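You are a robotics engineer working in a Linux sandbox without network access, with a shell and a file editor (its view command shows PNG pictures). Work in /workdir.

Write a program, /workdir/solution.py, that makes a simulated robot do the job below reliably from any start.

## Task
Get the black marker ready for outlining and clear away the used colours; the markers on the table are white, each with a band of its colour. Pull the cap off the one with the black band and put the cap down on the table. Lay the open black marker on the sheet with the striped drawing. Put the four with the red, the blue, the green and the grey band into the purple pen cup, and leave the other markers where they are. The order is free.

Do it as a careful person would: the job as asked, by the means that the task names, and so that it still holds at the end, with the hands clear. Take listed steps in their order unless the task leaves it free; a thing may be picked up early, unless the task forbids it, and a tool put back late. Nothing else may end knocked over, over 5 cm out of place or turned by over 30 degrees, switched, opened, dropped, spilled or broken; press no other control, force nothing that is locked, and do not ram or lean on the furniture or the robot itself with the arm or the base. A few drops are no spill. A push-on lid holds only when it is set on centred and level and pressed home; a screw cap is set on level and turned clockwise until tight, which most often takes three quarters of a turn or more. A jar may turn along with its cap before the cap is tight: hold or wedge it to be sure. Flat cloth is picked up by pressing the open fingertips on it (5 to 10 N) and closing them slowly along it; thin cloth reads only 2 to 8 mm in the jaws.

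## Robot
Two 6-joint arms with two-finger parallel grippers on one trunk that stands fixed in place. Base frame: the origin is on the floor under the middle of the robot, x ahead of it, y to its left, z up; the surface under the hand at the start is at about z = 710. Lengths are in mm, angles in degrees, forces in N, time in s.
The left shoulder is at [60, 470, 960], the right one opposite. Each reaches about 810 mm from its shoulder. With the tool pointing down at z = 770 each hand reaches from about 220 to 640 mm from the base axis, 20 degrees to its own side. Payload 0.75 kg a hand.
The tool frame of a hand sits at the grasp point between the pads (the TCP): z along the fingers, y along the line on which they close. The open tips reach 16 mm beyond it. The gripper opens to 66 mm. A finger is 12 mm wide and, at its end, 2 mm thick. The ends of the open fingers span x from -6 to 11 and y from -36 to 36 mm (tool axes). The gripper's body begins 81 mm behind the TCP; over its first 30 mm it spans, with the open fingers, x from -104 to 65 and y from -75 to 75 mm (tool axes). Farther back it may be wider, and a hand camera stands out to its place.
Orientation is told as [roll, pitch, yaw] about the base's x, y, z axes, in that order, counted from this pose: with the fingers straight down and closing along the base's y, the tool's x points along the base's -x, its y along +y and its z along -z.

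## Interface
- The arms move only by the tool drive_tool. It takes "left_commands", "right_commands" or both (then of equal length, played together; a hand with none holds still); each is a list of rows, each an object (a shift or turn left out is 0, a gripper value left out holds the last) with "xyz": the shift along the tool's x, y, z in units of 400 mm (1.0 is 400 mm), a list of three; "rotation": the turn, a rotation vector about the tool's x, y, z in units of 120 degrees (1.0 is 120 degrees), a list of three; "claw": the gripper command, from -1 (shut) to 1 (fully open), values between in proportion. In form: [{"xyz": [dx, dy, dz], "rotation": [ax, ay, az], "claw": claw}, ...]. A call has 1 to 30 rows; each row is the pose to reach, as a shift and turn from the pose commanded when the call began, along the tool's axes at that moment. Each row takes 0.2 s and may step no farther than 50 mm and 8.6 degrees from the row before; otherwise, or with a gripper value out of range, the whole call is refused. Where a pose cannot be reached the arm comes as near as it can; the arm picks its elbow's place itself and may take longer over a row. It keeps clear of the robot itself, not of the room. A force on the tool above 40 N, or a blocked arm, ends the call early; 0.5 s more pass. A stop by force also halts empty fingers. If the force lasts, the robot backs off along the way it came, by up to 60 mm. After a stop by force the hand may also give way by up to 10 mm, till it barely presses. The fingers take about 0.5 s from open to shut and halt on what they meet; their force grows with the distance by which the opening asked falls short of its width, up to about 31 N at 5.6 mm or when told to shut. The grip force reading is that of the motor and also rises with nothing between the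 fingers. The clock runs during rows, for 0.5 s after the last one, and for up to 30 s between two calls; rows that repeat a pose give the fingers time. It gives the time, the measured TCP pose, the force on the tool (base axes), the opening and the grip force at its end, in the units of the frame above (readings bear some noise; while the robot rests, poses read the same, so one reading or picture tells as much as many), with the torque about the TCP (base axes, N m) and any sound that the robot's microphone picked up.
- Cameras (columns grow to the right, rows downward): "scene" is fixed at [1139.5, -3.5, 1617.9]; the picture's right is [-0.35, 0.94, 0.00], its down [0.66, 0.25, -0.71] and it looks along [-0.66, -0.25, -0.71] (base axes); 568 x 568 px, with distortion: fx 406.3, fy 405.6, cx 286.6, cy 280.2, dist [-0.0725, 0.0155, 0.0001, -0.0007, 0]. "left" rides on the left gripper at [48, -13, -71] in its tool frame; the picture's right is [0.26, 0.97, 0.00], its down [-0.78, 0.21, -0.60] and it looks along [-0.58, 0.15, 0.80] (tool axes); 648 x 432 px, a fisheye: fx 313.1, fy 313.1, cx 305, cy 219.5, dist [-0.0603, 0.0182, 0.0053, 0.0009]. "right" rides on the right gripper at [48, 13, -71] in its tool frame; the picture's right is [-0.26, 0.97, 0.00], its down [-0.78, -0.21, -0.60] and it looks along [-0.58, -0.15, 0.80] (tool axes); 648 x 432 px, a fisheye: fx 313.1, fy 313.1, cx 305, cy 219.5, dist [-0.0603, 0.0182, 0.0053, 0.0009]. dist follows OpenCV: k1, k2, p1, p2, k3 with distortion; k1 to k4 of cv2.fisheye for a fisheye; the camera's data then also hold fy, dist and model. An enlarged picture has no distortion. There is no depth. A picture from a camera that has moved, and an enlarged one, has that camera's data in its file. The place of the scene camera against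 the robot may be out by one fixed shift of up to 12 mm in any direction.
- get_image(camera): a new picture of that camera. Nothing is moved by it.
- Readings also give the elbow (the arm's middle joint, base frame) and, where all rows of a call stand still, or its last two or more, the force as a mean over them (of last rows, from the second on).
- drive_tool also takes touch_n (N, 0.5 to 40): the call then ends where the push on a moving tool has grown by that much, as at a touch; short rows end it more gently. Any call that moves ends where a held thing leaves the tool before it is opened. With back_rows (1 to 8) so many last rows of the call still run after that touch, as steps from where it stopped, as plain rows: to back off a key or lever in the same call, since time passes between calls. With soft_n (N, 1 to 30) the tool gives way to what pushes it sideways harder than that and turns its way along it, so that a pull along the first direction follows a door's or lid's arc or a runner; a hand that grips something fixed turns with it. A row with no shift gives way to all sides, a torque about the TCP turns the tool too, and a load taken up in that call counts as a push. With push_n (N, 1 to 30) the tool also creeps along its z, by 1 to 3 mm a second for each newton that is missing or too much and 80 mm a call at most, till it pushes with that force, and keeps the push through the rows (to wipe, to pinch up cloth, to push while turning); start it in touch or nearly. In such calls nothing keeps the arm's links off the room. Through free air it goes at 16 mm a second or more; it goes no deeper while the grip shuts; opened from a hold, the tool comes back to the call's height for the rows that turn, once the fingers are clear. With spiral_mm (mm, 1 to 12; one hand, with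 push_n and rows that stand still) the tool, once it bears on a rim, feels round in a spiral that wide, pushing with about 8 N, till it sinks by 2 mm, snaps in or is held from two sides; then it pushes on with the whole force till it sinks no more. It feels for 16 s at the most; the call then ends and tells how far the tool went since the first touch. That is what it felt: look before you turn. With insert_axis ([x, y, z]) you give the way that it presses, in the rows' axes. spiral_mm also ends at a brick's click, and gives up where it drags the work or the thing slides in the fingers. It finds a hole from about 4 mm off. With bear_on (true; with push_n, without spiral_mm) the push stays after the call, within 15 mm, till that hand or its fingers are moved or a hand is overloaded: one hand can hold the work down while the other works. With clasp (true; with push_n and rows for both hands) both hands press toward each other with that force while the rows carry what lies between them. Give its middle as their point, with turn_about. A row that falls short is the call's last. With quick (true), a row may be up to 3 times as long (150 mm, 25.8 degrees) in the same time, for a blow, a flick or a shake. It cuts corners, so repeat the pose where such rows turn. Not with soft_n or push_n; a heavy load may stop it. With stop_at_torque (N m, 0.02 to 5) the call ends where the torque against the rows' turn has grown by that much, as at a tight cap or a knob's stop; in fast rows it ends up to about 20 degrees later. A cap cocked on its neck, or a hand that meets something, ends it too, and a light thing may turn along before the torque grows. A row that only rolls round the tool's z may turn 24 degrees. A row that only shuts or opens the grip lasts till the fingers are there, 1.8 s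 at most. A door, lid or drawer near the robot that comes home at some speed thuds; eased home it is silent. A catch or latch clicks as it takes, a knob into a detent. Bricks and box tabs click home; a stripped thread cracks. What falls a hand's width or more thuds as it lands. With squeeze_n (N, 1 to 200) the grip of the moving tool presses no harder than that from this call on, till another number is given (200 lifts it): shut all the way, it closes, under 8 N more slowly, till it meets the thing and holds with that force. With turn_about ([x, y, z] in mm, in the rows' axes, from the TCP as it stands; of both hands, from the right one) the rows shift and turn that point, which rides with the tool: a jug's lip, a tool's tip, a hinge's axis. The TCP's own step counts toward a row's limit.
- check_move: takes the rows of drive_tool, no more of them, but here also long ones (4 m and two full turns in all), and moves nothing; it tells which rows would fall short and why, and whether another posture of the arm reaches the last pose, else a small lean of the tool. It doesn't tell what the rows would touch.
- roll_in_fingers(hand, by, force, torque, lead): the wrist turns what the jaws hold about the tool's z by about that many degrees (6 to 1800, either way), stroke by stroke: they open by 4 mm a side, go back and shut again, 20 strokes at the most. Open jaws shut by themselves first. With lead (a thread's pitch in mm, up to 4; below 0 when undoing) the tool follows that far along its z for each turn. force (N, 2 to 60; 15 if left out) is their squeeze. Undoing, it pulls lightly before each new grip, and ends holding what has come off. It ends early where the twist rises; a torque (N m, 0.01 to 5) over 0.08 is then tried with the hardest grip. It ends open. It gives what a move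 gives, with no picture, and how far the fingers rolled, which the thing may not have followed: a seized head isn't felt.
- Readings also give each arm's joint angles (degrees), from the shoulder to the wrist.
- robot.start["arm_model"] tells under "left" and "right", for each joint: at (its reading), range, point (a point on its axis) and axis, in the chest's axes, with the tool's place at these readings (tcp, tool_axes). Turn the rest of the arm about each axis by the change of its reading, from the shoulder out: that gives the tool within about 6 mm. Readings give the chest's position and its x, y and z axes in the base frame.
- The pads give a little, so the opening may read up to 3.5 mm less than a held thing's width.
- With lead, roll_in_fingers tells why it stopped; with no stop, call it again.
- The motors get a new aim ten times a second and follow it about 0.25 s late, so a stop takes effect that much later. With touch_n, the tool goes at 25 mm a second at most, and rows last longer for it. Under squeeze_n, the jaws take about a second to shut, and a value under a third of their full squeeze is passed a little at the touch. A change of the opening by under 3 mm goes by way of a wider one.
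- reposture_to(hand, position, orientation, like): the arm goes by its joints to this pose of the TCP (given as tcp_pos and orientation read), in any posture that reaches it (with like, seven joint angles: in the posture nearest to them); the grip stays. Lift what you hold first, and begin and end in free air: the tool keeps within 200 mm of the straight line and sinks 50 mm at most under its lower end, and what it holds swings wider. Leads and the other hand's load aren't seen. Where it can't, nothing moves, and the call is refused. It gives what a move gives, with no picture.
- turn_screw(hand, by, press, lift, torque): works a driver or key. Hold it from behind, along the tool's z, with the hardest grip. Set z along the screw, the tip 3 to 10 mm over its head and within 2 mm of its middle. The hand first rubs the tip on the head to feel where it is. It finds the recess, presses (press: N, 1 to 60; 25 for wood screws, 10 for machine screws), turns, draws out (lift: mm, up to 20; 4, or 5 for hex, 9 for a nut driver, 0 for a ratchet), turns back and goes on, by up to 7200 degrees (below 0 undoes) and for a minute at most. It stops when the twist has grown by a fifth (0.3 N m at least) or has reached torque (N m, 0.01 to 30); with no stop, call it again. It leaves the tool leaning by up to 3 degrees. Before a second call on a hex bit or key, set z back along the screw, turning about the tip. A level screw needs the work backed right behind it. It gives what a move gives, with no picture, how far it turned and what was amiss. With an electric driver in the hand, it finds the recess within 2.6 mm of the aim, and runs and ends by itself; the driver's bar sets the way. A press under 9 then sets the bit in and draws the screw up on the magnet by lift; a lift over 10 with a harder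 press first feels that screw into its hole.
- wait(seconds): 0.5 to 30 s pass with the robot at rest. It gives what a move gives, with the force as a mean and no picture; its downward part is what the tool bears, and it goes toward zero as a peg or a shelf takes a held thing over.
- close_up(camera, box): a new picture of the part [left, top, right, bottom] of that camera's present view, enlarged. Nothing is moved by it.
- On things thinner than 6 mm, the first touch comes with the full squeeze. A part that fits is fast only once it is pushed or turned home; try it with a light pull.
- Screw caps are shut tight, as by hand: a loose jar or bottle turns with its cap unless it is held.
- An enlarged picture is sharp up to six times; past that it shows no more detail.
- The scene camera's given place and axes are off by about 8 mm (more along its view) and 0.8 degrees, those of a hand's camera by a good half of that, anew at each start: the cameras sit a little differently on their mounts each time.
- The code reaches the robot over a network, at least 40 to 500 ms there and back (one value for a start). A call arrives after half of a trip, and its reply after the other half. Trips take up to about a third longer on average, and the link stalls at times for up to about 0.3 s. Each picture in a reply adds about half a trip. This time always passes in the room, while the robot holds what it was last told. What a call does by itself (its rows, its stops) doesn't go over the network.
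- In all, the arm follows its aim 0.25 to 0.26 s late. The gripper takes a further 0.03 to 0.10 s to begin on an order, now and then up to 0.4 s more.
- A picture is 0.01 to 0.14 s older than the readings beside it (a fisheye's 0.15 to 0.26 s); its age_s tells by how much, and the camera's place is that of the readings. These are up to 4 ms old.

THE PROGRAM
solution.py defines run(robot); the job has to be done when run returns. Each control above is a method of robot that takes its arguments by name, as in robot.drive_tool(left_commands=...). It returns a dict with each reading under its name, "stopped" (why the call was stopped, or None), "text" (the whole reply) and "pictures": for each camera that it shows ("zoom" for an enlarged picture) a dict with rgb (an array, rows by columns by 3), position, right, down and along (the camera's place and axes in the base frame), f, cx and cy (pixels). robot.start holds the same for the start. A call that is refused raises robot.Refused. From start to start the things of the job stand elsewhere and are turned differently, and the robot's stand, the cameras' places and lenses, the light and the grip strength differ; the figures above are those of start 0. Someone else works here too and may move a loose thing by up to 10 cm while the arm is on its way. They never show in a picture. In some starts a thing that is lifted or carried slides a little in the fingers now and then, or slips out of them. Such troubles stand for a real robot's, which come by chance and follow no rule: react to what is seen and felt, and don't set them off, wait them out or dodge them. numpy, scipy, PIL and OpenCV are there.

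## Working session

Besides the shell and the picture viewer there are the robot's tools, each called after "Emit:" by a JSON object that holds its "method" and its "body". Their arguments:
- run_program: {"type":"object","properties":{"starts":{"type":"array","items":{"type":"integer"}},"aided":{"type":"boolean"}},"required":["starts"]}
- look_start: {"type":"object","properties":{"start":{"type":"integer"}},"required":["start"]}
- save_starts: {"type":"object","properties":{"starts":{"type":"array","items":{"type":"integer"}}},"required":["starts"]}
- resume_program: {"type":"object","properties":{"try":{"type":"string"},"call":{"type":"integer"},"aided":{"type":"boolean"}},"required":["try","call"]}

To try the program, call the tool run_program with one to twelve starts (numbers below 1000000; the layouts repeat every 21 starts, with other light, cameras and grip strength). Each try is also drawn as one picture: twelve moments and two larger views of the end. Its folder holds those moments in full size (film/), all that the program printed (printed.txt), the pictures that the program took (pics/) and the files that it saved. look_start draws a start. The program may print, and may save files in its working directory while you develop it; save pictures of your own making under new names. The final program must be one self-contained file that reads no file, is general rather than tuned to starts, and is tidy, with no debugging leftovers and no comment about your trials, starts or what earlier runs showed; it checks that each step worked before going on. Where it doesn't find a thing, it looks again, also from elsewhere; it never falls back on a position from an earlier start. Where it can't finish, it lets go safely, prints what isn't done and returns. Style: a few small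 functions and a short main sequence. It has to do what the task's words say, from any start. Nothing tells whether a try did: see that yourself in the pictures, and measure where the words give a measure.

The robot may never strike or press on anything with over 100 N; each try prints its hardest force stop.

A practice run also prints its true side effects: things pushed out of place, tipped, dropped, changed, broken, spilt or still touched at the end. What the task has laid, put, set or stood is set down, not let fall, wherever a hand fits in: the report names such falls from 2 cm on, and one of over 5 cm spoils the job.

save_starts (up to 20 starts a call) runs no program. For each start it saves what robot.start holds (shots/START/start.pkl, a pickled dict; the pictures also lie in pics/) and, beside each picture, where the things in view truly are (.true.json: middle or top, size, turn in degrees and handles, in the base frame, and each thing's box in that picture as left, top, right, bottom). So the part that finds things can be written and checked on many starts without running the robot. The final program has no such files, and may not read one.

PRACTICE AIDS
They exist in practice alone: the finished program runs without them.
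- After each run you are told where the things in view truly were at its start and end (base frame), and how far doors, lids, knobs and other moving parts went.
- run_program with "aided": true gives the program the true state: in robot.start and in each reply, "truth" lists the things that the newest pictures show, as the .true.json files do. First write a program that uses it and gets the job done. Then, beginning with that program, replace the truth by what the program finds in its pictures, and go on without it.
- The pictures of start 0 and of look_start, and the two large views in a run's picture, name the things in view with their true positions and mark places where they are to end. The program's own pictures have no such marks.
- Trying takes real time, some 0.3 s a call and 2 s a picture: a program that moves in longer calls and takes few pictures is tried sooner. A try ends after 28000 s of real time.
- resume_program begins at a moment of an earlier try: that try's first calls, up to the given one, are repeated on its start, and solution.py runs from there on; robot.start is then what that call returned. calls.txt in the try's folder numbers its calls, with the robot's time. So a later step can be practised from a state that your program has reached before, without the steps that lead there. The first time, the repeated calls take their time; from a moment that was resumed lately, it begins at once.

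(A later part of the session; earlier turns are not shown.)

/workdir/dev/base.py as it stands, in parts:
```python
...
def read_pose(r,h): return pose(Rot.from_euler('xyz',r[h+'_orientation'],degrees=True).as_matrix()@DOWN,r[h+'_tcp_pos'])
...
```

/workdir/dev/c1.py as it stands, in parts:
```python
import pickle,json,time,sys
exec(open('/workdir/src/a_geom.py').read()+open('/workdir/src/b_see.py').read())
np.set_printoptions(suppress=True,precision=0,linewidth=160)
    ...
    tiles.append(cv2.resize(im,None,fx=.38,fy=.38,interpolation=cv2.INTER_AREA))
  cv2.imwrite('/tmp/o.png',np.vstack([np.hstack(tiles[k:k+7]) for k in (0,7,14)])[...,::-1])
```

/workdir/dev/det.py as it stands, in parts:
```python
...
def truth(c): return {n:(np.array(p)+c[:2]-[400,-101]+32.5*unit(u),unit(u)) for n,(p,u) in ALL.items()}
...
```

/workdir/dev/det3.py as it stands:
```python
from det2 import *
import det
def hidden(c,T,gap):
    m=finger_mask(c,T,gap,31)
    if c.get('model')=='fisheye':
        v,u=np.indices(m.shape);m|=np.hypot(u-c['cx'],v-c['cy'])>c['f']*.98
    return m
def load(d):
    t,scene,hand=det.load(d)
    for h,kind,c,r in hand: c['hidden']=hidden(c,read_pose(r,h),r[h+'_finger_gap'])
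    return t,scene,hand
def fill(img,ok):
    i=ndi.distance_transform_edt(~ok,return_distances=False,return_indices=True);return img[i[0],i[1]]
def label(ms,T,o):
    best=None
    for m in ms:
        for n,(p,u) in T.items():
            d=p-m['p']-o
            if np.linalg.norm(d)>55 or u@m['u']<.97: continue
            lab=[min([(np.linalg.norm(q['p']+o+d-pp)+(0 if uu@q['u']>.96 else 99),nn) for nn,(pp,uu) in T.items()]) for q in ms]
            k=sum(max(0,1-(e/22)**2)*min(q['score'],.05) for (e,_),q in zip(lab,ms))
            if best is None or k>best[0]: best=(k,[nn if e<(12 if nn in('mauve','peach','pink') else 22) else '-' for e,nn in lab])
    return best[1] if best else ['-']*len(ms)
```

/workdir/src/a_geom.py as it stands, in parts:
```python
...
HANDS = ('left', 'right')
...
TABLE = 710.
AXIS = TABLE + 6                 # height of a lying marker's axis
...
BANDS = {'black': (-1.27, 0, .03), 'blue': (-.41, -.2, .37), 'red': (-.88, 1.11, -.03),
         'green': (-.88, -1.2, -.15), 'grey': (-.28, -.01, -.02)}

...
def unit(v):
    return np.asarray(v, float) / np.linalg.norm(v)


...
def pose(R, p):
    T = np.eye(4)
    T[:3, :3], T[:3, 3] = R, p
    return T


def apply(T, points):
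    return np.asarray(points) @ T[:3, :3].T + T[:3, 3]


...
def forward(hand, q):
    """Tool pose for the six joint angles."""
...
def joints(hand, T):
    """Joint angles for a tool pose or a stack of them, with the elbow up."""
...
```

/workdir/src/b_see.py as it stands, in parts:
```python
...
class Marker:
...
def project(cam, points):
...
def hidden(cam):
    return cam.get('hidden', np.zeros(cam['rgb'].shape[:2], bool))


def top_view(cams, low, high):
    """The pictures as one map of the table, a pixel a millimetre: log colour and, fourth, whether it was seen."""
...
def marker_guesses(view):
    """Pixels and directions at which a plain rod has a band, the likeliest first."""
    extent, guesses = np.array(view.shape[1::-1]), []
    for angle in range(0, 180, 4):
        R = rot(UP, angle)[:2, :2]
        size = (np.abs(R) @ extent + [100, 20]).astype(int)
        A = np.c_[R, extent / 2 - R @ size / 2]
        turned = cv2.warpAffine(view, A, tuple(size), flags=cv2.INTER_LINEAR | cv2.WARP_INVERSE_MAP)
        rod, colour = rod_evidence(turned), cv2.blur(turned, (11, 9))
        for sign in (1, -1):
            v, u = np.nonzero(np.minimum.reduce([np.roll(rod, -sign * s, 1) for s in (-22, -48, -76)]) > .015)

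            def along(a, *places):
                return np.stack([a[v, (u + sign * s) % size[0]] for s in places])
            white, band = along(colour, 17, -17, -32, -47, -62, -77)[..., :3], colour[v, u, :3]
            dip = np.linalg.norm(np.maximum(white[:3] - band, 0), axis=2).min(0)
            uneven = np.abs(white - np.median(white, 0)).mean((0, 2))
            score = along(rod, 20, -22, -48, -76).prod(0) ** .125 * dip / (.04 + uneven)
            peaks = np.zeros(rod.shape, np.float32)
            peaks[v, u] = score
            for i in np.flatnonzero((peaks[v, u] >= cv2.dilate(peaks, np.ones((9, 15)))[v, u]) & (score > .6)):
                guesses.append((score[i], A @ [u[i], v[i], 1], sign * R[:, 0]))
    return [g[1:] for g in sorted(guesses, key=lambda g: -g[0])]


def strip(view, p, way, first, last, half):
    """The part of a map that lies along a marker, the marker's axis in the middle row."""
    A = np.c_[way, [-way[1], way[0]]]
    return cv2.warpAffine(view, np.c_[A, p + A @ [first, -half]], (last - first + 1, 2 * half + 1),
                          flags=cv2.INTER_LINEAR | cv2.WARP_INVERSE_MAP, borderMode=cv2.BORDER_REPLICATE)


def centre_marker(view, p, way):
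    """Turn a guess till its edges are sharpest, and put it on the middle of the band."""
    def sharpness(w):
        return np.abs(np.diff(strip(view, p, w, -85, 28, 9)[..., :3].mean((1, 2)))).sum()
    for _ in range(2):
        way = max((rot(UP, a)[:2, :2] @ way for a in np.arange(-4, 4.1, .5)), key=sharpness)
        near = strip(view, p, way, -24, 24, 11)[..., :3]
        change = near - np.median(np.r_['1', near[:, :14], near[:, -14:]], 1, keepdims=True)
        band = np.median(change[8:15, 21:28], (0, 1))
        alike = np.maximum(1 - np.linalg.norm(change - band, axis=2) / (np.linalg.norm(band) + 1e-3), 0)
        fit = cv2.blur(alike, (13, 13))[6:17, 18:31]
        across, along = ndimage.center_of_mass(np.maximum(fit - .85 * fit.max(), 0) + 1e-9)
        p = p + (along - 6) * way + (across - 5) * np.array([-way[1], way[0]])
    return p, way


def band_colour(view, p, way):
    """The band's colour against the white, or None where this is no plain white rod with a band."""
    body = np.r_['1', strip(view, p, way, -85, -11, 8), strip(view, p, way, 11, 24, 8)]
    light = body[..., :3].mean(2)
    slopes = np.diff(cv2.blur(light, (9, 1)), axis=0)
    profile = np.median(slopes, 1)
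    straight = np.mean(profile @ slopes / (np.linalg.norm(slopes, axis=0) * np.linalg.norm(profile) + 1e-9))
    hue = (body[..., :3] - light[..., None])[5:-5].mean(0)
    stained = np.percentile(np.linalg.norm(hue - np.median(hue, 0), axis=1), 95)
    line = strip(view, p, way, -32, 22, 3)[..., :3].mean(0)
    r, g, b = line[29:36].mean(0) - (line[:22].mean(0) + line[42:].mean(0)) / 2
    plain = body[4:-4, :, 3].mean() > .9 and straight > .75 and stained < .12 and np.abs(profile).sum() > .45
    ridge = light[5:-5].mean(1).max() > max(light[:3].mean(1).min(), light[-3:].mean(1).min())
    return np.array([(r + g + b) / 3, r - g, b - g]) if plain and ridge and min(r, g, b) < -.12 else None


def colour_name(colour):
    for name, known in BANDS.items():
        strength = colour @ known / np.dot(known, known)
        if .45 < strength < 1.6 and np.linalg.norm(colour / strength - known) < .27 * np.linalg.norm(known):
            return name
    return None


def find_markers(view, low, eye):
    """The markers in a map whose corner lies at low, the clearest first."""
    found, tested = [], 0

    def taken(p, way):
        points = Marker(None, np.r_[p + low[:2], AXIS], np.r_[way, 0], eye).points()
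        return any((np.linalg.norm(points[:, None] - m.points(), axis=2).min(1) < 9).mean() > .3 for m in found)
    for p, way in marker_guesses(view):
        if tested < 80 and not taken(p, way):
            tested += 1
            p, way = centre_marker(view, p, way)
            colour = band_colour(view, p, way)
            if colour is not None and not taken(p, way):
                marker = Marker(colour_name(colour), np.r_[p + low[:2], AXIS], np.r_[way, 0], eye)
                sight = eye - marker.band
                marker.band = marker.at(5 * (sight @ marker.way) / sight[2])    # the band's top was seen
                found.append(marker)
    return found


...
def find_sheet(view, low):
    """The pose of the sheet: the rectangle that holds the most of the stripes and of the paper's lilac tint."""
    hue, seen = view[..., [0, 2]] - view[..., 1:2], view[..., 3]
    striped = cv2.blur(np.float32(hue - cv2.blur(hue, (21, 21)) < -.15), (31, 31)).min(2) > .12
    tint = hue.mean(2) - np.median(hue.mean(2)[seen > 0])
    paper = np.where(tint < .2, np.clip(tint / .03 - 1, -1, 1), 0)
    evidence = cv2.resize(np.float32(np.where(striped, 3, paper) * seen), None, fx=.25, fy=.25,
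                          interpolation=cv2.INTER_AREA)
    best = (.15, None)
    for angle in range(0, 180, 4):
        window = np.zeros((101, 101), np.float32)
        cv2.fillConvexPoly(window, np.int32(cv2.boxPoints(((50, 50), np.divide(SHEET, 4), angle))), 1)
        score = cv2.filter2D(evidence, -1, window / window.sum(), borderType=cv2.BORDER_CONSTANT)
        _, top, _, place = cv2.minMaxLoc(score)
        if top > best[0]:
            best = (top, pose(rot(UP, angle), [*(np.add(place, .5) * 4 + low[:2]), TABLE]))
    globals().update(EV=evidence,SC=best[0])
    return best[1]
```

```bash
cd /workdir/src; python3 - <<'E'
s=open('b_see.py').read()
s=s.replace("best = (.15, None)","best = (.45, None)").replace("    globals().update(EV=evidence,SC=best[0])\n","")
s=s.replace("np.where(striped, 3, paper)","np.where(striped & (cv2.blur(tint, (21, 21)) < .25), 3, paper)")
open('b_see.py','w').write(s)
E
cd ../dev; cat > c5.py <<'E'
from c1 import *
import det3,base
np.set_printoptions(precision=1)
sift=cv2.SIFT_create(contrastThreshold=.015)
def feats(cams,low,high):
    v=top_view(cams,low,high);g=np.uint8(np.clip(np.exp(v[...,:3]).mean(2)*1.3,0,255));g=cv2.resize(g,None,fx=2,fy=2,interpolation=cv2.INTER_CUBIC)
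    k,d=sift.detectAndCompute(g,cv2.resize(cv2.erode(np.uint8(v[...,3]),np.ones((9,9))),None,fx=2,fy=2))
    return np.array([p.pt for p in k])/2-.25+low,d
for d in('006_start21','006_start24'):
    log=pickle.load(open(f'/workdir/runs/{d}/log.pkl','rb'))
    scene=[p['zoom'] for k,r,p in log if k=='zoom_scene'];low,high=np.array([220,-520]),np.array([660,150])
    P0,D0=feats(scene,low,high);obs=[]
    for k,r,p in log:
        if k!='pic':continue
        c=p['right'];T=base.read_pose(r,'right');c['hidden']=det3.hidden(c,T,r['right_finger_gap'])
        P,D=feats([c],low,high)
        m=[a for a,b in cv2.BFMatcher().knnMatch(D,D0,k=2) if a.distance<.8*b.distance]
        a,b=P[[x.queryIdx for x in m]],P0[[x.trainIdx for x in m]]
        H,inl=cv2.findHomography(a,b,cv2.RANSAC,2.);inl=inl.ravel()>0
        if inl.sum()<15: continue
        C=pose(np.array([c['right'],c['down'],c['along']]).T,c['position'])
        X=apply(np.linalg.inv(C),np.c_[a[inl],np.full(inl.sum(),AXIS)])
        obs.append((joints('right',T),np.linalg.inv(T)@C,X,b[inl]))
    sc=scene[0]['position']
    def small(x): return pose(Rotation.from_rotvec(x[3:6],degrees=True).as_matrix(),x[:3])
    def hit(o,dirs): return (o+dirs*((712-o[2])/dirs[:,2])[:,None])[:,:2]
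    def grav(q,T):
        out=[]
        for i in range(6):
            e=np.zeros(6);e[i]=1
            out.append((apply(forward('right',q+e),[0,0,-100])[2]-apply(T,[0,0,-100])[2])*57.3/400)
        return np.array(out)
    G=[grav(q,forward('right',q)) for q,*_ in obs]
    def err(x,mode):
        out=[]
        for (q,M,X,b),g in zip(obs,G):
            dq=x[:6]*(mode>0)+(x[18:24]*g if mode>1 else 0)
            C=forward('right',q+dq)@small(x[6:12])@M
            S=small(x[12:18]);out.append(hit(C[:3,3],X@C[:3,:3].T)-hit(sc+x[12:15],(np.c_[b,np.full(len(b),AXIS)]-sc)@S[:3,:3].T))
        return out
    for mode in(0,1,2):
        f=least_squares(lambda x:np.r_[np.concatenate([e.ravel()/len(e)**.5*2 for e in err(x,mode)]),x/np.r_[1,1,1,2,2,2,4,4,4,.4,.4,.4,10,10,10,.8,.8,.8,[3]*6]],np.zeros(24))
        E=np.array([np.linalg.norm(e.mean(0)) for e in err(f.x,mode)])
        print(d,mode,len(obs),f.x,'\n   ',np.sort(E))
E
time python3 c5.py
```

```text
006_start21 0 26 [   0.     0.     0.     0.     0.     0.    -9.2    2.6   26.6   -0.     0.     0.2   29.    94.8 -146.1    0.2   -0.7    1.6    0.     0.     0.     0.
    0.     0. ] 
    [1.  1.1 1.1 1.2 1.7 2.1 2.2 2.3 2.3 2.7 3.2 3.4 3.8 4.1 4.5 4.5 4.7 5.5 5.5 5.9 6.  6.1 6.5 7.8 7.9 8.5]
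006_start21 1 26 [ -0.3  -0.4   0.3   1.4  -0.7   2.    2.5   2.2  -6.1  -0.3  -0.5   0.1   5.3   1.7 -13.4  -0.1  -0.4  -0.2   0.    0.    0.    0.    0.    0. ] 
    [0.1 0.1 0.1 0.1 0.1 0.1 0.1 0.1 0.2 0.2 0.2 0.2 0.2 0.2 0.2 0.2 0.2 0.3 0.3 0.3 0.3 0.3 0.4 0.4 0.4 0.5]
006_start21 2 26 [ -0.3  -0.6   0.4   1.4  -0.7   2.    2.5   2.3  -6.5  -0.2  -0.5   0.1   5.6   1.9 -13.9  -0.1  -0.3  -0.3  -0.   -0.2   0.3   0.3   0.3   0. ] 
    [0.  0.  0.  0.1 0.1 0.1 0.1 0.1 0.1 0.1 0.1 0.1 0.2 0.2 0.2 0.2 0.2 0.2 0.3 0.3 0.3 0.3 0.3 0.3 0.3 0.4]
006_start24 0 26 [   0.     0.     0.     0.     0.     0.   -24.4   -7.6   73.5   -1.1    0.1    1.  -115.1  -86.6 -281.5   -0.9    1.    -0.4    0.     0.     0.     0.
    0.     0. ] 
    [ 0.6  1.4  2.2  2.3  3.   3.1  3.3  3.5  3.9  4.1  4.2  4.2  5.4  5.5  5.7  5.7  5.9  6.6  6.8  7.8  8.4  8.8  9.   9.6 10.3 13.1]
006_start24 1 26 [ 0.6 -0.  -0.3 -0.5 -2.   1.4 -6.3 -7.4 11.2 -0.1  0.4  0.1 14.9  4.8  6.4 -1.   0.2  0.1  0.   0.   0.   0.   0.   0. ] 
    [0.  0.  0.  0.1 0.1 0.1 0.1 0.1 0.1 0.1 0.2 0.2 0.2 0.2 0.2 0.2 0.2 0.2 0.3 0.3 0.3 0.3 0.4 0.4 0.4 0.5]
006_start24 2 26 [ 0.7  0.1 -0.3 -0.5 -2.   1.4 -6.3 -7.4 10.6 -0.2  0.3  0.1 14.7  4.5  6.9 -1.   0.2  0.1 -0.   0.   0.   0.1  0.5  0. ] 
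    [0.  0.1 0.1 0.1 0.1 0.1 0.1 0.1 0.1 0.2 0.2 0.2 0.2 0.2 0.2 0.2 0.2 0.2 0.2 0.3 0.3 0.3 0.3 0.3 0.4 0.4]
real	0m32.649s
user	0m43.781s
sys	0m2.325s
```

```bash
cd /workdir/dev; cat > c6.py <<'E'
from c1 import *
import det3,base
from multiprocessing import Pool
np.set_printoptions(precision=1)
low,high=np.array([200,-540]),np.array([700,400])
def feats(v,low):
    sift=cv2.SIFT_create(contrastThreshold=.015)
    g=np.uint8(np.clip(np.exp(v[...,:3]).mean(2)*1.3,0,255))
    k,d=sift.detectAndCompute(g,cv2.erode(np.uint8(v[...,3]),np.ones((9,9))))
    return np.array([p.pt for p in k])+low,d
def job(s):
    cv2.setNumThreads(1)
    t,scene,hand=det3.load(f'007_start{s}');t0=time.time()
    v=top_view(scene,low,high);t1=time.time();P0,D0=feats(v,low);M0=find_markers(v,low,scene[0]['position']);tt=(t1-t0,time.time()-t1);obs=[]
    for h,kind,c,r in hand:
        T=base.read_pose(r,h);C=pose(np.array([c['right'],c['down'],c['along']]).T,c['position'])
        lo,hi=(low,high) if kind!='hover' else (np.round(T[:2,3])-170,np.round(T[:2,3])+170)
        v=top_view([c],lo,hi);M=find_markers(v,lo,c['position']) if kind!='plain' else []
        P,D=feats(v,lo)
        m=[a for a,b in cv2.BFMatcher().knnMatch(D,D0,k=2) if a.distance<.8*b.distance and np.linalg.norm(P[a.queryIdx]-P0[a.trainIdx])<100]
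        a,b=P[[x.queryIdx for x in m]],P0[[x.trainIdx for x in m]]
        if len(m)>8:
            H,inl=cv2.estimateAffine2D(a,b,ransacReprojThreshold=3.);inl=inl.ravel()>0;a,b=a[inl],b[inl]
        obs.append(dict(h=h,kind=kind,T=T,C=C,a=a,b=b,M=M))
    return s,t,scene[0]['position'],M0,obs,tt
if __name__=='__main__':
    R=Pool(2).map(job,(1,2,3,4,5,7,9,11));pickle.dump(R,open('/tmp/C.pkl','wb'))
    for s,t,sc,M0,obs,tt in R:
        print(s,np.round(tt,1),[m.colour for m in M0]);print('   ',[(o['h'][0]+o['kind'][0],len(o['a']),len(o['M'])) for o in obs if o['kind']!='plain'],[len(o['a']) for o in obs if o['kind']=='plain'])
E
time python3 c6.py
```

```text
1 [1.5 3.5] ['black', 'green', 'red', 'blue', None, None, None, 'grey']
    [('lz', 63, 6), ('lz', 85, 4), ('lz', 124, 4), ('lz', 147, 7), ('lh', 20, 4), ('lh', 1, 3), ('lh', 8, 1), ('rz', 73, 4), ('rz', 75, 4), ('rz', 98, 6), ('rz', 121, 6), ('rh', 40, 1), ('rh', 34, 2), ('rh', 5, 2)] [30, 51, 50, 58, 15, 36, 66, 128]
2 [1.6 3.4] ['black', 'green', 'red', 'blue', None, None, None, None]
    [('lz', 56, 5), ('lz', 82, 3), ('lz', 131, 5), ('lz', 222, 7), ('lh', 19, 1), ('lh', 0, 1), ('rz', 89, 5), ('rz', 84, 4), ('rz', 116, 6), ('rz', 124, 5), ('rh', 58, 1), ('rh', 35, 2), ('rh', 4, 2)] [17, 16, 24, 101, 37, 38, 92, 123]
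3 [2.3 3.5] ['black', 'green', 'red', 'blue', None, None, None]
    [('lz', 66, 5), ('lz', 97, 4), ('lz', 118, 5), ('lz', 170, 7), ('lh', 27, 2), ('lh', 0, 2), ('lh', 0, 1), ('rz', 44, 4), ('rz', 62, 5), ('rz', 81, 5), ('rz', 99, 4), ('rh', 56, 2), ('rh', 35, 2), ('rh', 8, 1)] [32, 41, 34, 63, 19, 29, 79, 127]
4 [1.8 3.6] ['black', 'green', 'red', 'blue', None, 'grey', None, None]
    [('lz', 70, 6), ('lz', 76, 4), ('lz', 149, 5), ('lz', 153, 7), ('lh', 14, 3), ('lh', 1, 1), ('lh', 5, 1), ('rz', 42, 4), ('rz', 55, 6), ('rz', 95, 5), ('rz', 125, 4), ('rh', 63, 2), ('rh', 30, 2), ('rh', 12, 2)] [35, 29, 54, 45, 23, 19, 93, 174]
5 [2.  3.9] ['black', 'blue', None, 'red', None, 'grey', None]
    [('lz', 83, 5), ('lz', 113, 4), ('lz', 133, 5), ('lz', 287, 7), ('lh', 28, 1), ('lh', 1, 2), ('rz', 76, 5), ('rz', 94, 4), ('rz', 81, 6), ('rz', 97, 6), ('rh', 74, 1), ('rh', 48, 2), ('rh', 8, 2)] [38, 41, 41, 99, 57, 67, 79, 165]
7 [1.8 4. ] ['black', 'blue', None, None, 'black', None]
    [('lz', 58, 6), ('lz', 79, 4), ('lz', 89, 4), ('lz', 208, 7), ('lh', 13, 4), ('lh', 0, 1), ('lh', 4, 1), ('rz', 39, 5), ('rz', 89, 4), ('rz', 89, 5), ('rz', 100, 6), ('rh', 49, 1), ('rh', 31, 2), ('rh', 8, 2)] [37, 44, 39, 94, 12, 46, 62, 119]
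9 [1.7 4.3] ['black', 'green', 'blue', 'red', None, 'grey', None, None]
    [('lz', 49, 5), ('lz', 66, 5), ('lz', 98, 5), ('lz', 175, 7), ('lh', 8, 4), ('lh', 1, 2), ('lh', 14, 1), ('rz', 63, 4), ('rz', 78, 3), ('rz', 79, 6), ('rz', 102, 5), ('rh', 55, 1), ('rh', 46, 2), ('rh', 5, 2)] [27, 37, 27, 57, 39, 47, 73, 96]
11 [1.8 4.4] ['black', None, None, None, 'grey']
    [('lz', 51, 6), ('lz', 77, 4), ('lz', 93, 5), ('lz', 161, 7), ('lh', 38, 2), ('lh', 2, 2), ('lh', 6, 2), ('rz', 60, 5), ('rz', 93, 3), ('rz', 92, 5), ('rz', 113, 5), ('rh', 67, 1), ('rh', 40, 2), ('rh', 21, 2)] [51, 60, 41, 113, 31, 40, 76, 150]
real	2m49.736s
user	5m21.225s
sys	0m13.525s
```

```bash
cd /workdir/dev; cat > c7.py <<'E'
from c1 import *
import det3
np.set_printoptions(precision=1)
def small(x): return pose(Rotation.from_rotvec(x[3:6],degrees=True).as_matrix(),x[:3])
def hit(o,dirs,z=TABLE+2): return (o+dirs*((z-o[2])/dirs[:,2])[:,None])[:,:2]
for s,t,sc,M0,obs,tt in pickle.load(open('/tmp/C.pkl','rb')):
    T=det3.truth(t['c'])
    def cam(x,o):
        y=x[6:18] if o['h']=='left' else x[18:30];q=joints(o['h'],o['T'])
        return forward(o['h'],q+y[:6])@small(y[6:])@np.linalg.inv(o['T'])@o['C']
    def hand(x,o,P,z=TABLE+2):
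        C=cam(x,o);return hit(C[:3,3],apply(np.linalg.inv(o['C']),np.c_[P,np.full(len(P),AXIS)])@C[:3,:3].T,z)
    def scene(x,P,z=TABLE+2): return hit(sc+x[:3],(np.c_[P,np.full(len(P),AXIS)]-sc)@small(x)[:3,:3].T,z)
    use=[o for o in obs if o['kind']=='zoom']
    sig=np.r_[8,8,10,.8,.8,.8,np.tile([.7,.7,.7,2,2,2,4.5,4.5,4.5,.4,.4,.4],2)]
    f=least_squares(lambda x:np.r_[np.concatenate([(hand(x,o,o['a'])-scene(x,o['b'])).ravel() for o in use]),3*x/sig],np.zeros(30),loss='soft_l1')
    x=f.x;print(s,'res',np.abs(f.fun).mean().round(2),x[:6],'L',x[6:18],'R',x[18:])
    e=[(scene(x,[m.band[:2]],AXIS)[0]-T[m.colour][0]) for m in M0 if m.colour];print('   scene',*e)
    for kind in('zoom','hover'):
      for h in HANDS:
        e=np.array([hand(x,o,[m.band[:2]],AXIS)[0]-T[m.colour][0] for o in obs if o['kind']==kind and o['h']==h for m in o['M'] if m.colour])
        e0=np.array([m.band[:2]-T[m.colour][0] for o in obs if o['kind']==kind and o['h']==h for m in o['M'] if m.colour])
        print('   ',kind,h,np.median(e,0),np.abs(e).max(0),'raw',np.abs(e0).max(0),end='')
      print()
E
time python3 c7.py
```

```text
1 res 0.24 [ 8.6  1.4 -5.2  0.4 -0.4 -1.1] L [ 0.2 -0.1 -0.5 -2.8 -0.7 -0.4  8.3  0.6 -1.3  0.2 -0.1 -0. ] R [-0.1  0.2 -0.4 -2.6  2.6  1.8 -2.7 -0.9  3.   0.2  0.3  0. ]
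   scene [-3.4 -7.9] [ 2.4 -2.4] [-0.9 -4.1] [-3.7 -8.3] [-1.3 -9.1]
    zoom left [-1.7 -6.9] [3.5 7.8] raw [20.  15.8]    zoom right [-1.  -6.1] [3.3 6.7] raw [21.2 70.7]
    hover left [-1.7 -5.1] [ 72.8 315.4] raw [ 84.1 308.8]    hover right [-2.9 -5. ] [ 5.3 49.1] raw [ 9.5 29.9]
2 res 0.2 [-7.3  4.9 -1.3  0.6  0.1 -0.1] L [ 0.5  0.1 -0.3  0.5  2.4  4.5 -3.8  0.2  1.9  0.  -0.2  0. ] R [ 1.1 -0.  -0.1 -1.2 -1.5  0.3  5.9  1.5 -4.5  0.1 -0.   0. ]
   scene [2.7 5.7] [-3.2  3.1] [0.8 2.5] [0.3 4.8]
    zoom left [2.4 3.9] [6.  5.6] raw [21.2 23. ]    zoom right [2.  4.9] [3.4 5.9] raw [11.4 17.4]
    hover left [-0.6  1.4] [4.7 2. ] raw [8.1 9.7]    hover right [2.4 5.8] [4. 6.] raw [ 3.  11.1]
3 res 0.3 [6.5 7.3 5.4 1.  0.2 0.1] L [ 0.8  0.2 -0.7 -2.2 -1.2  2.7 -1.   2.3 -0.  -0.4 -0.1  0. ] R [ 0.4 -0.  -0.5 -0.4 -1.3  0.9 -3.6 -1.5  0.   0.4 -0.1  0. ]
   scene [7.7 1.5] [ 6.3 -0.6] [ 8.1 -0.4] [6.  0.8]
    zoom left [8.  0.4] [14.6  1.8] raw [11.4 26.9]    zoom right [7.5 0.6] [10.9  6.1] raw [ 6.1 40.6]
    hover left [ 8.  -0.8] [104.2 322.9] raw [126.3 327.3]    hover right [8.1 4.4] [12.8  8.8] raw [ 3.9 11.8]
4 res 0.37 [ 9.1 19.6 12.1  0.1  0.5  0.1] L [ 0.  -0.1 -0.5 -0.3 -1.8  1.1  6.5 -1.  -6.3 -0.3 -0.5  0. ] R [ 1.   0.3 -0.5 -1.4 -3.   2.3  0.8 -1.2 -0.9 -0.2 -0.   0. ]
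   scene [8.5 2.2] [ 9.8 -2.8] [9.4 0.1] [7.3 0.4] [8.1 0.4]
    zoom left [8.8 1. ] [12.9  1.8] raw [11.4 28.6]    zoom right [7.9 1. ] [201.3 313.6] raw [214.3 285.5]
    hover left [ 8.1 -0.2] [8.8 3.3] raw [5.1 9.7]    hover right [8.1 2.9] [9.8 7.1] raw [ 6.5 17.9]
5 res 0.2 [-7.5  6.3 -1.4 -0.1 -0.1  0.1] L [ 0.5  0.2 -0.6 -0.9  0.6  2.6 -1.9 -0.5  3.2 -0.2 -0.1  0. ] R [ 0.3 -0.2 -0.1 -0.5 -0.2 -0.3  3.8  5.4 -2.5 -0.5 -0.1 -0. ]
   scene [ 2.5 -0.2] [ 1.2 -0.7] [2.9 0.5] [0.8 0.1]
    zoom left [ 3.  -0.6] [5.6 1.6] raw [9.3 5.8]    zoom right [2.8 0.1] [ 5.6 39.2] raw [19. 43.]
    hover left [ 2.5 -0.3] [4.5 1.5] raw [2. 4.]    hover right [3.  0.3] [6.4 2.7] raw [ 7.7 10.4]
7 res 0.2 [-3.7 -0.7  1.7 -0.1  0.4 -0.3] L [ 0.4 -0.1  0.2 -0.9  0.3  2.  -1.   5.5  6.1  0.   0.3  0. ] R [-0.3 -0.3  0.3  0.1  1.2  0.4 -3.9 -5.7 -1.9  0.2 -0.4  0. ]
   scene [-2.7 -0.4] [-4.2 -0.5] [-6.  94.5]
    zoom left [-2.5 -0.9] [134.6  28.7] raw [136.8  23. ]    zoom right [-2.5 -0.3] [212.7 313.2] raw [209.2 309.3]
    hover left [-2.3 -0.8] [3.  1.4] raw [5.1 3.3]    hover right [-3.3  0.3] [4.1 4.6] raw [ 5.3 16.2]
9 res 0.22 [-5.   4.6 -5.4 -0.1 -0.1 -0.6] L [ 0.7 -0.1  0.1  0.1  1.7 -1.3  9.4  1.4 -7.2  0.  -0.1 -0. ] R [-1.  -0.3 -0.1  3.9 -0.   0.5  4.7  0.5 -5.9 -0.  -0.1  0. ]
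   scene [-0.7  4.3] [-3.   6.4] [-2.2  3.9] [-1.9  4.4] [-3.1  4.7]
    zoom left [-0.5  5.2] [4.2 7.7] raw [13.6 17.6]    zoom right [-1.1  6.8] [3.7 9.5] raw [ 8.2 56.8]
    hover left [-4.2  2.8] [5.5 4.7] raw [10.8 11.4]    hover right [-1.1  7.3] [ 2.2 10.9] raw [7.5 8.2]
11 res 0.23 [ 0.7 -6.4 10.3 -0.8 -0.7 -0.7] L [ 0.8 -0.6  0.2 -3.1  0.3  2.  -4.8  2.8 -5.8 -0.3  0.   0. ] R [-0.4 -0.1  0.2  1.   0.4  0.9 -5.  -2.8  5.4 -0.  -0.   0. ]
   scene [-3.1  1.5] [-2.9  1. ]
    zoom left [-2.2 -0.5] [3.6 1.2] raw [ 8.1 20. ]    zoom right [-2.  -0.1] [4.5 1. ] raw [ 7.7 10.5]
    hover left [-2.3 -3. ] [114.2 321.5] raw [128.1 330.3]    hover right [-2.7  0.8] [3.6 2.3] raw [5.2 8.1]
real	0m14.339s
user	0m27.309s
sys	0m0.104s
```

```bash
cd /workdir/dev; cat > c8.py <<'E'
from c1 import *
import det3,base
def small(x): return pose(Rotation.from_rotvec(x[3:6],degrees=True).as_matrix(),x[:3])
def hit(o,dirs,z=TABLE+2): return (o+dirs*((z-o[2])/dirs[:,2])[:,None])[:,:2]
def setc(c,C): return dict(c,position=C[:3,3],right=C[:3,0],down=C[:3,1],along=C[:3,2])
V=[]
for s,t,sc,M0,obs,tt in pickle.load(open('/tmp/C.pkl','rb')):
    T=det3.truth(t['c'])
    def toolp(x,o):
        y=x[6:18] if o['h']=='left' else x[18:30];return forward(o['h'],joints(o['h'],o['T'])+y[:6]),small(y[6:])
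    def cam(x,o):
        a,b=toolp(x,o);return a@b@np.linalg.inv(o['T'])@o['C']
    def hand(x,o,P,z=TABLE+2):
        C=cam(x,o);return hit(C[:3,3],apply(np.linalg.inv(o['C']),np.c_[P,np.full(len(P),AXIS)])@C[:3,:3].T,z)
    def scene(x,P,z=TABLE+2): return hit(sc+x[:3],(np.c_[P,np.full(len(P),AXIS)]-sc)@small(x)[:3,:3].T,z)
    use=[o for o in obs if o['kind']=='zoom']
    sig=np.r_[8,8,10,.8,.8,.8,np.tile([.7,.7,.7,2,2,2,4.5,4.5,4.5,.4,.4,.4],2)]
    x=least_squares(lambda x:np.r_[np.concatenate([(hand(x,o,o['a'])-scene(x,o['b'])).ravel() for o in use]),3*x/sig],np.zeros(30),loss='soft_l1').x
    d=np.median([scene(x,[m.band[:2]],AXIS)[0]-T[m.colour][0] for m in M0 if m.colour],0)
    T={n:(p+d,u) for n,(p,u) in T.items()}
    _,scs,hs=det3.load(f'007_start{s}');low,high=np.array([200,-540]),np.array([700,400])
    R=small(x)[:3,:3];scs=[setc(c,pose(R@np.array([c['right'],c['down'],c['along']]).T,sc+x[:3])) for c in scs]
    V.append((s,'scene',top_view(scs,low,high).astype(np.float16),low,sc,T))
    for (h,kind,c,r),o in zip(hs,obs):
        if kind=='zoom': continue
        c=setc(c,cam(x,o));c['hidden']=det3.hidden(c,toolp(x,o)[0],r[h+'_finger_gap'])
        mid=np.round(o['T'][:2,3] if kind=='hover' else t['c'][:2]+[30,20]);w=170 if kind=='hover' else 240
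        V.append((s,kind,top_view([c],mid-w,mid+w).astype(np.float16),mid-w,c['position'],T))
pickle.dump(V,open('/tmp/V.pkl','wb'))
E
cat > c9.py <<'E'
from c1 import *
from multiprocessing import Pool
V=pickle.load(open(sys.argv[1] if len(sys.argv)>1 else '/tmp/V.pkl','rb'))
def job(i):
    cv2.setNumThreads(1)
    s,kind,v,low,eye,T=V[i];v=v.astype(np.float32);M=find_markers(v,low,eye);out=[]
    def tile(p,u,txt):
        t=cv2.resize(np.uint8(np.clip(np.exp(strip(v,p-low,u,-115,55,18)[...,:3])-8,0,255)),None,fx=2,fy=2);cv2.putText(t,f'{i} {s}{kind[0]} '+txt,(2,10),0,.38,(255,255,0),1);return t
    used=set()
    for n,(p,u) in T.items():
        hit=[j for j,m in enumerate(M) if np.linalg.norm(m.band[:2]-p)<11 and m.way[:2]@u>.98]
        sight=eye-np.r_[p,AXIS];vis=strip(v,p-low,u,-96,36,8)[...,3].mean()>.99 and np.abs(p-low-np.array(v.shape[1::-1])/2).max()<max(v.shape)/2-60 and np.linalg.norm(sight[:2])<2*sight[2]
        if hit:
            m=M[hit[0]];used.add(hit[0]);d=m.band[:2]-p
            if m.colour==(n if n in BANDS else None): out.append(('ok',kind,n,(d@u,np.cross([*u,0],[*d,0])[2],57.3*np.cross([*u,0],m.way)[2])))
            else: out.append(('wrong',kind,n,tile(m.band[:2],m.way[:2],f'{n} as {m.colour}')))
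        elif vis: out.append(('miss',kind,n,tile(p,u,'miss '+n)))
    for j,m in enumerate(M):
        if j not in used: out.append(('false',kind,m.colour,tile(m.band[:2],m.way[:2],f'false {m.colour}')))
    return out
if __name__=='__main__':
    R=sum(Pool(2).map(job,range(len(V))),[])
    from collections import Counter
    for k in('scene','plain','hover'):
        print(k,sorted(Counter((r[0],r[2] if r[0]!='ok' else '') for r in R if r[1]==k).items(),key=str))
        E=np.array([r[3] for r in R if r[0]=='ok' and r[1]==k and r[2] in BANDS])
        if len(E): print('   err p50,90,100',np.round(np.percentile(np.abs(E),[50,90,100],axis=0).T,1).tolist())
    tiles=[r[3] for r in sorted([r for r in R if r[0]!='ok'],key=lambda r:(r[0],r[1]))][:64];tiles+=[tiles[0]*0]*(-len(tiles)%4)
    cv2.imwrite('/tmp/o.png',np.vstack([np.hstack(tiles[k:k+4]) for k in range(0,len(tiles),4)])[...,::-1])
E
python3 c8.py; time python3 c9.py
```

```text
scene [(('false', 'black'), 2), (('false', None), 1), (('miss', 'blue'), 1), (('miss', 'green'), 3), (('miss', 'grey'), 4), (('miss', 'red'), 2), (('ok', ''), 54)]
   err p50,90,100 [[0.8, 2.1, 5.4], [0.7, 2.2, 3.8], [0.3, 1.1, 2.2]]
plain [(('false', 'grey'), 4), (('miss', 'black'), 14), (('miss', 'grey'), 2), (('ok', ''), 286)]
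   err p50,90,100 [[0.9, 1.9, 5.7], [1.7, 4.0, 7.0], [0.6, 1.7, 2.7]]
hover [(('false', 'grey'), 6), (('false', None), 3), (('miss', 'blue'), 1), (('miss', 'grey'), 1), (('ok', ''), 72), (('wrong', 'grey'), 1)]
   err p50,90,100 [[1.6, 4.6, 8.4], [1.4, 3.9, 6.2], [0.6, 1.6, 3.2]]
real	1m30.445s
user	2m52.581s
sys	0m1.335s
```

View /tmp/o.png

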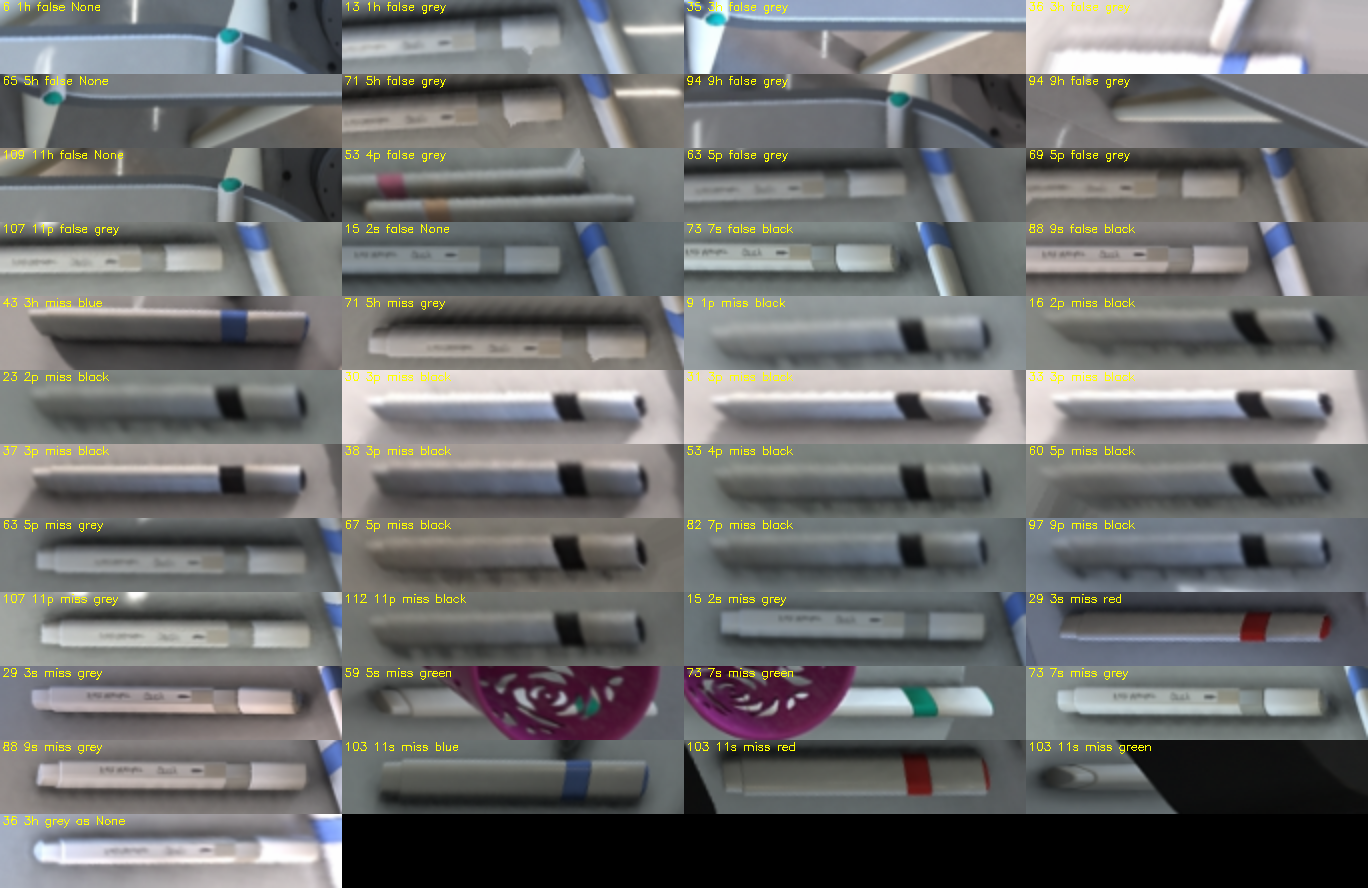

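```bash
cd /workdir/dev; cat > c10.py <<'E'
from c1 import *
np.set_printoptions(precision=2)
V=pickle.load(open('/tmp/V.pkl','rb'))
def feat(view,p,way):
    body = np.r_['1', strip(view, p, way, -85, -11, 8), strip(view, p, way, 11, 24, 8)]
    light = body[..., :3].mean(2)
    slopes = np.diff(cv2.blur(light, (9, 1)), axis=0)
    profile = np.median(slopes, 1)
    st=profile @ slopes / (np.linalg.norm(slopes, axis=0) * np.linalg.norm(profile) + 1e-9)
    hue = (body[..., :3] - light[..., None])[5:-5].mean(0)
    stained = np.percentile(np.linalg.norm(hue - np.median(hue, 0), axis=1), 95)
    return np.array([st.mean(),st[-10:].mean(),stained,np.abs(profile).sum(),light[5:-5].mean(1).max()-max(light[:3].mean(1).min(), light[-3:].mean(1).min())])
for i,n in[(43,'blue'),(9,'black'),(16,'black'),(30,'black'),(37,'black'),(60,'black'),(29,'red'),(29,'grey'),(103,'blue'),(103,'red'),(36,'grey'),(73,'grey')]:
    s,kind,v,low,eye,T=V[i];v=v.astype(np.float32);p,u=T[n];q,w=centre_marker(v,p-low,u)
    G=marker_guesses(v);k=[j for j,(a,b) in enumerate(G) if np.linalg.norm(a-q)<8 and b@w>.98]
    print(i,n,q+low-p,feat(v,q,w),band_colour(v,q,w),k[:3],len(G))
E
python3 c10.py
```

```text
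43 blue [-0.11  3.68] [ 0.99  0.97  0.02  1.68 -0.33] None [0, 1, 15] 33
9 black [-1.66 -0.34] [ 0.87  0.59  0.06  0.67 -0.14] None [0, 1, 4] 182
16 black [ 3.01 -4.54] [ 0.91  0.87  0.05  0.71 -0.21] None [0, 1, 4] 104
30 black [-0.14 -2.22] [ 0.92  0.8   0.08  0.93 -0.22] None [0, 1, 19] 193
37 black [0.77 0.79] [ 0.93  0.77  0.07  1.39 -0.26] None [0, 1, 19] 205
60 black [ 0.36 -5.26] [ 0.89  0.77  0.05  0.7  -0.19] None [0, 2] 128
29 red [-0.78 -1.25] [ 0.92  0.66  0.01  1.66 -0.17] None [3, 8, 10] 1759
29 grey [-1.17  4.62] [0.96 0.93 0.06 1.76 0.73] [-0.18 -0.01 -0.01] [117, 130, 139] 1759
103 blue [-2.23 -1.23] [ 0.99  0.99  0.01  1.07 -0.19] None [7, 127] 1900
103 red [ 1.62 -0.3 ] [ 0.94  0.83  0.01  0.95 -0.08] None [1, 4, 5] 1900
36 grey [ 1.68 -7.74] [0.97 0.93 0.05 1.48 0.46] [-0.13  0.01 -0.01] [3, 5, 9] 19
73 grey [-0.48  4.66] [0.94 0.84 0.04 1.66 0.59] [-0.22 -0.02 -0.  ] [28, 46, 198] 1737
```

```bash
cd /workdir/src; python3 - <<'E'
s=open('b_see.py').read()
s=s.replace("""            score = along(rod, 20, -22, -48, -76).prod(0) ** .125 * dip / (.04 + uneven)
""","""            plain = np.ptp(white - white.mean(2, keepdims=True), axis=0).max(1) < .14
            score = along(rod, 20, -22, -48, -76).prod(0) ** .125 * dip / (.04 + uneven) * plain
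""")
s=s.replace("""        alike = np.maximum(1 - np.linalg.norm(change - band, axis=2) / (np.linalg.norm(band) + 1e-3), 0)
""","""        depth = change @ unit(band + 1e-6)
        alike = np.clip(2 * depth / np.linalg.norm(band + 1e-6), 0, 1) * (depth > .9 * np.linalg.norm(change, axis=2))
""")
s=s.replace("""    straight = np.mean(profile @ slopes / (np.linalg.norm(slopes, axis=0) * np.linalg.norm(profile) + 1e-9))
""","""    straight = profile @ slopes / (np.linalg.norm(slopes, axis=0) * np.linalg.norm(profile) + 1e-9)
""")
s=s.replace("""    plain = body[4:-4, :, 3].mean() > .9 and straight > .75 and stained < .12 and np.abs(profile).sum() > .45
    ridge = light[5:-5].mean(1).max() > max(light[:3].mean(1).min(), light[-3:].mean(1).min())
    return np.array([(r + g + b) / 3, r - g, b - g]) if plain and ridge and min(r, g, b) < -.12 else None
""","""    rod = straight.mean() > .8 and straight[-10:].mean() > .5 and np.abs(profile).sum() > .45
    if rod and body[4:-4, :, 3].mean() > .9 and stained < .12 and min(r, g, b) < -.12:
        return np.array([(r + g + b) / 3, r - g, b - g])
    return None
""")
s=s.replace("tested < 80","tested < 120")
open('b_see.py','w').write(s)
E
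cd ../dev; time python3 c9.py
```

```text
scene [(('miss', 'green'), 3), (('miss', 'pink'), 1), (('ok', ''), 60)]
   err p50,90,100 [[0.7, 1.9, 5.3], [0.7, 2.1, 3.7], [0.5, 1.1, 2.4]]
plain [(('false', 'grey'), 9), (('miss', 'pink'), 20), (('miss', 'red'), 1), (('ok', ''), 277), (('wrong', 'blue'), 1)]
   err p50,90,100 [[0.9, 2.0, 4.6], [1.5, 3.0, 5.6], [0.7, 1.7, 3.2]]
hover [(('false', 'grey'), 2), (('ok', ''), 84), (('wrong', 'grey'), 1)]
   err p50,90,100 [[1.3, 4.4, 7.0], [1.5, 4.6, 8.0], [0.6, 1.7, 3.6]]
real	1m31.136s
user	2m54.605s
sys	0m1.673s
```

View /tmp/o.png

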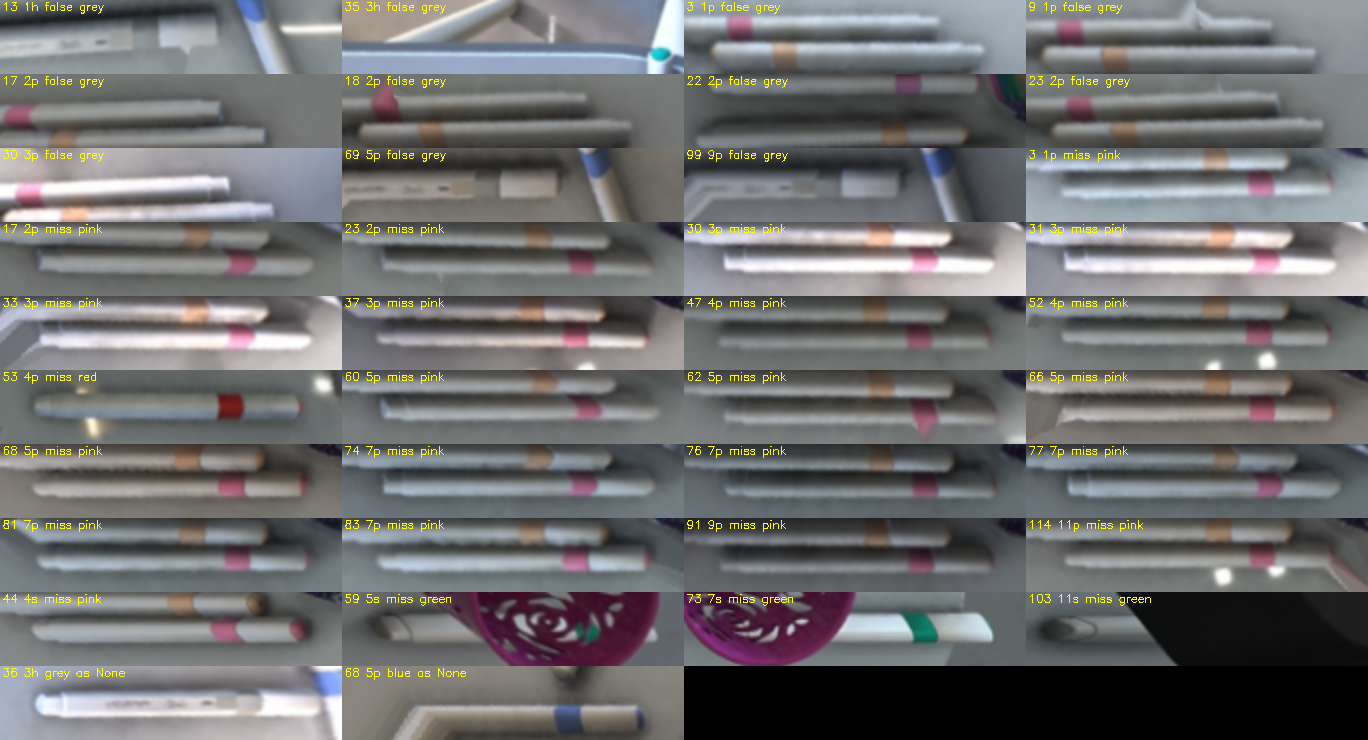

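```bash
cd /workdir/src; python3 - <<'E'
s=open('b_see.py').read()
s=s.replace("straight[-10:].mean() > .5","straight[-10:].mean() > .3").replace("min(r, g, b) < -.12","min(r, g, b) < -.1")
s=s.replace("if .45 < strength < 1.6 and np.linalg.norm(colour / strength - known) < .27 * np.linalg.norm(known):","if .45 < strength < 1.8 and unit(colour) @ unit(known) > .94:")
open('b_see.py','w').write(s)
s=open('a_geom.py').read()
s=s.replace("'grey': (-.28, -.01, -.02)","'grey': (-.24, -.01, -.02)")
open('a_geom.py','w').write(s)
E
cd ../dev; python3 - <<'E'
from c1 import *
tiles=[]
for i in (0,1,3):
    s=pickle.load(open(f'/workdir/shots/{i}/start.pkl','rb'));c=s['pictures']['scene'];im=cv2.resize(np.uint8(np.clip(c['rgb']*1.8,0,255)),None,fx=1,fy=1)
    for x,col in((150,(255,255,0)),(190,(0,255,0))):
        cv2.polylines(im,[np.int32(project(c,[[x,y,835] for y in range(-600,601,50)]))],False,col,1)
    tiles.append(im)
cv2.imwrite('/tmp/o.png',np.hstack(tiles)[...,::-1])
E
```

```text
(no output)
```

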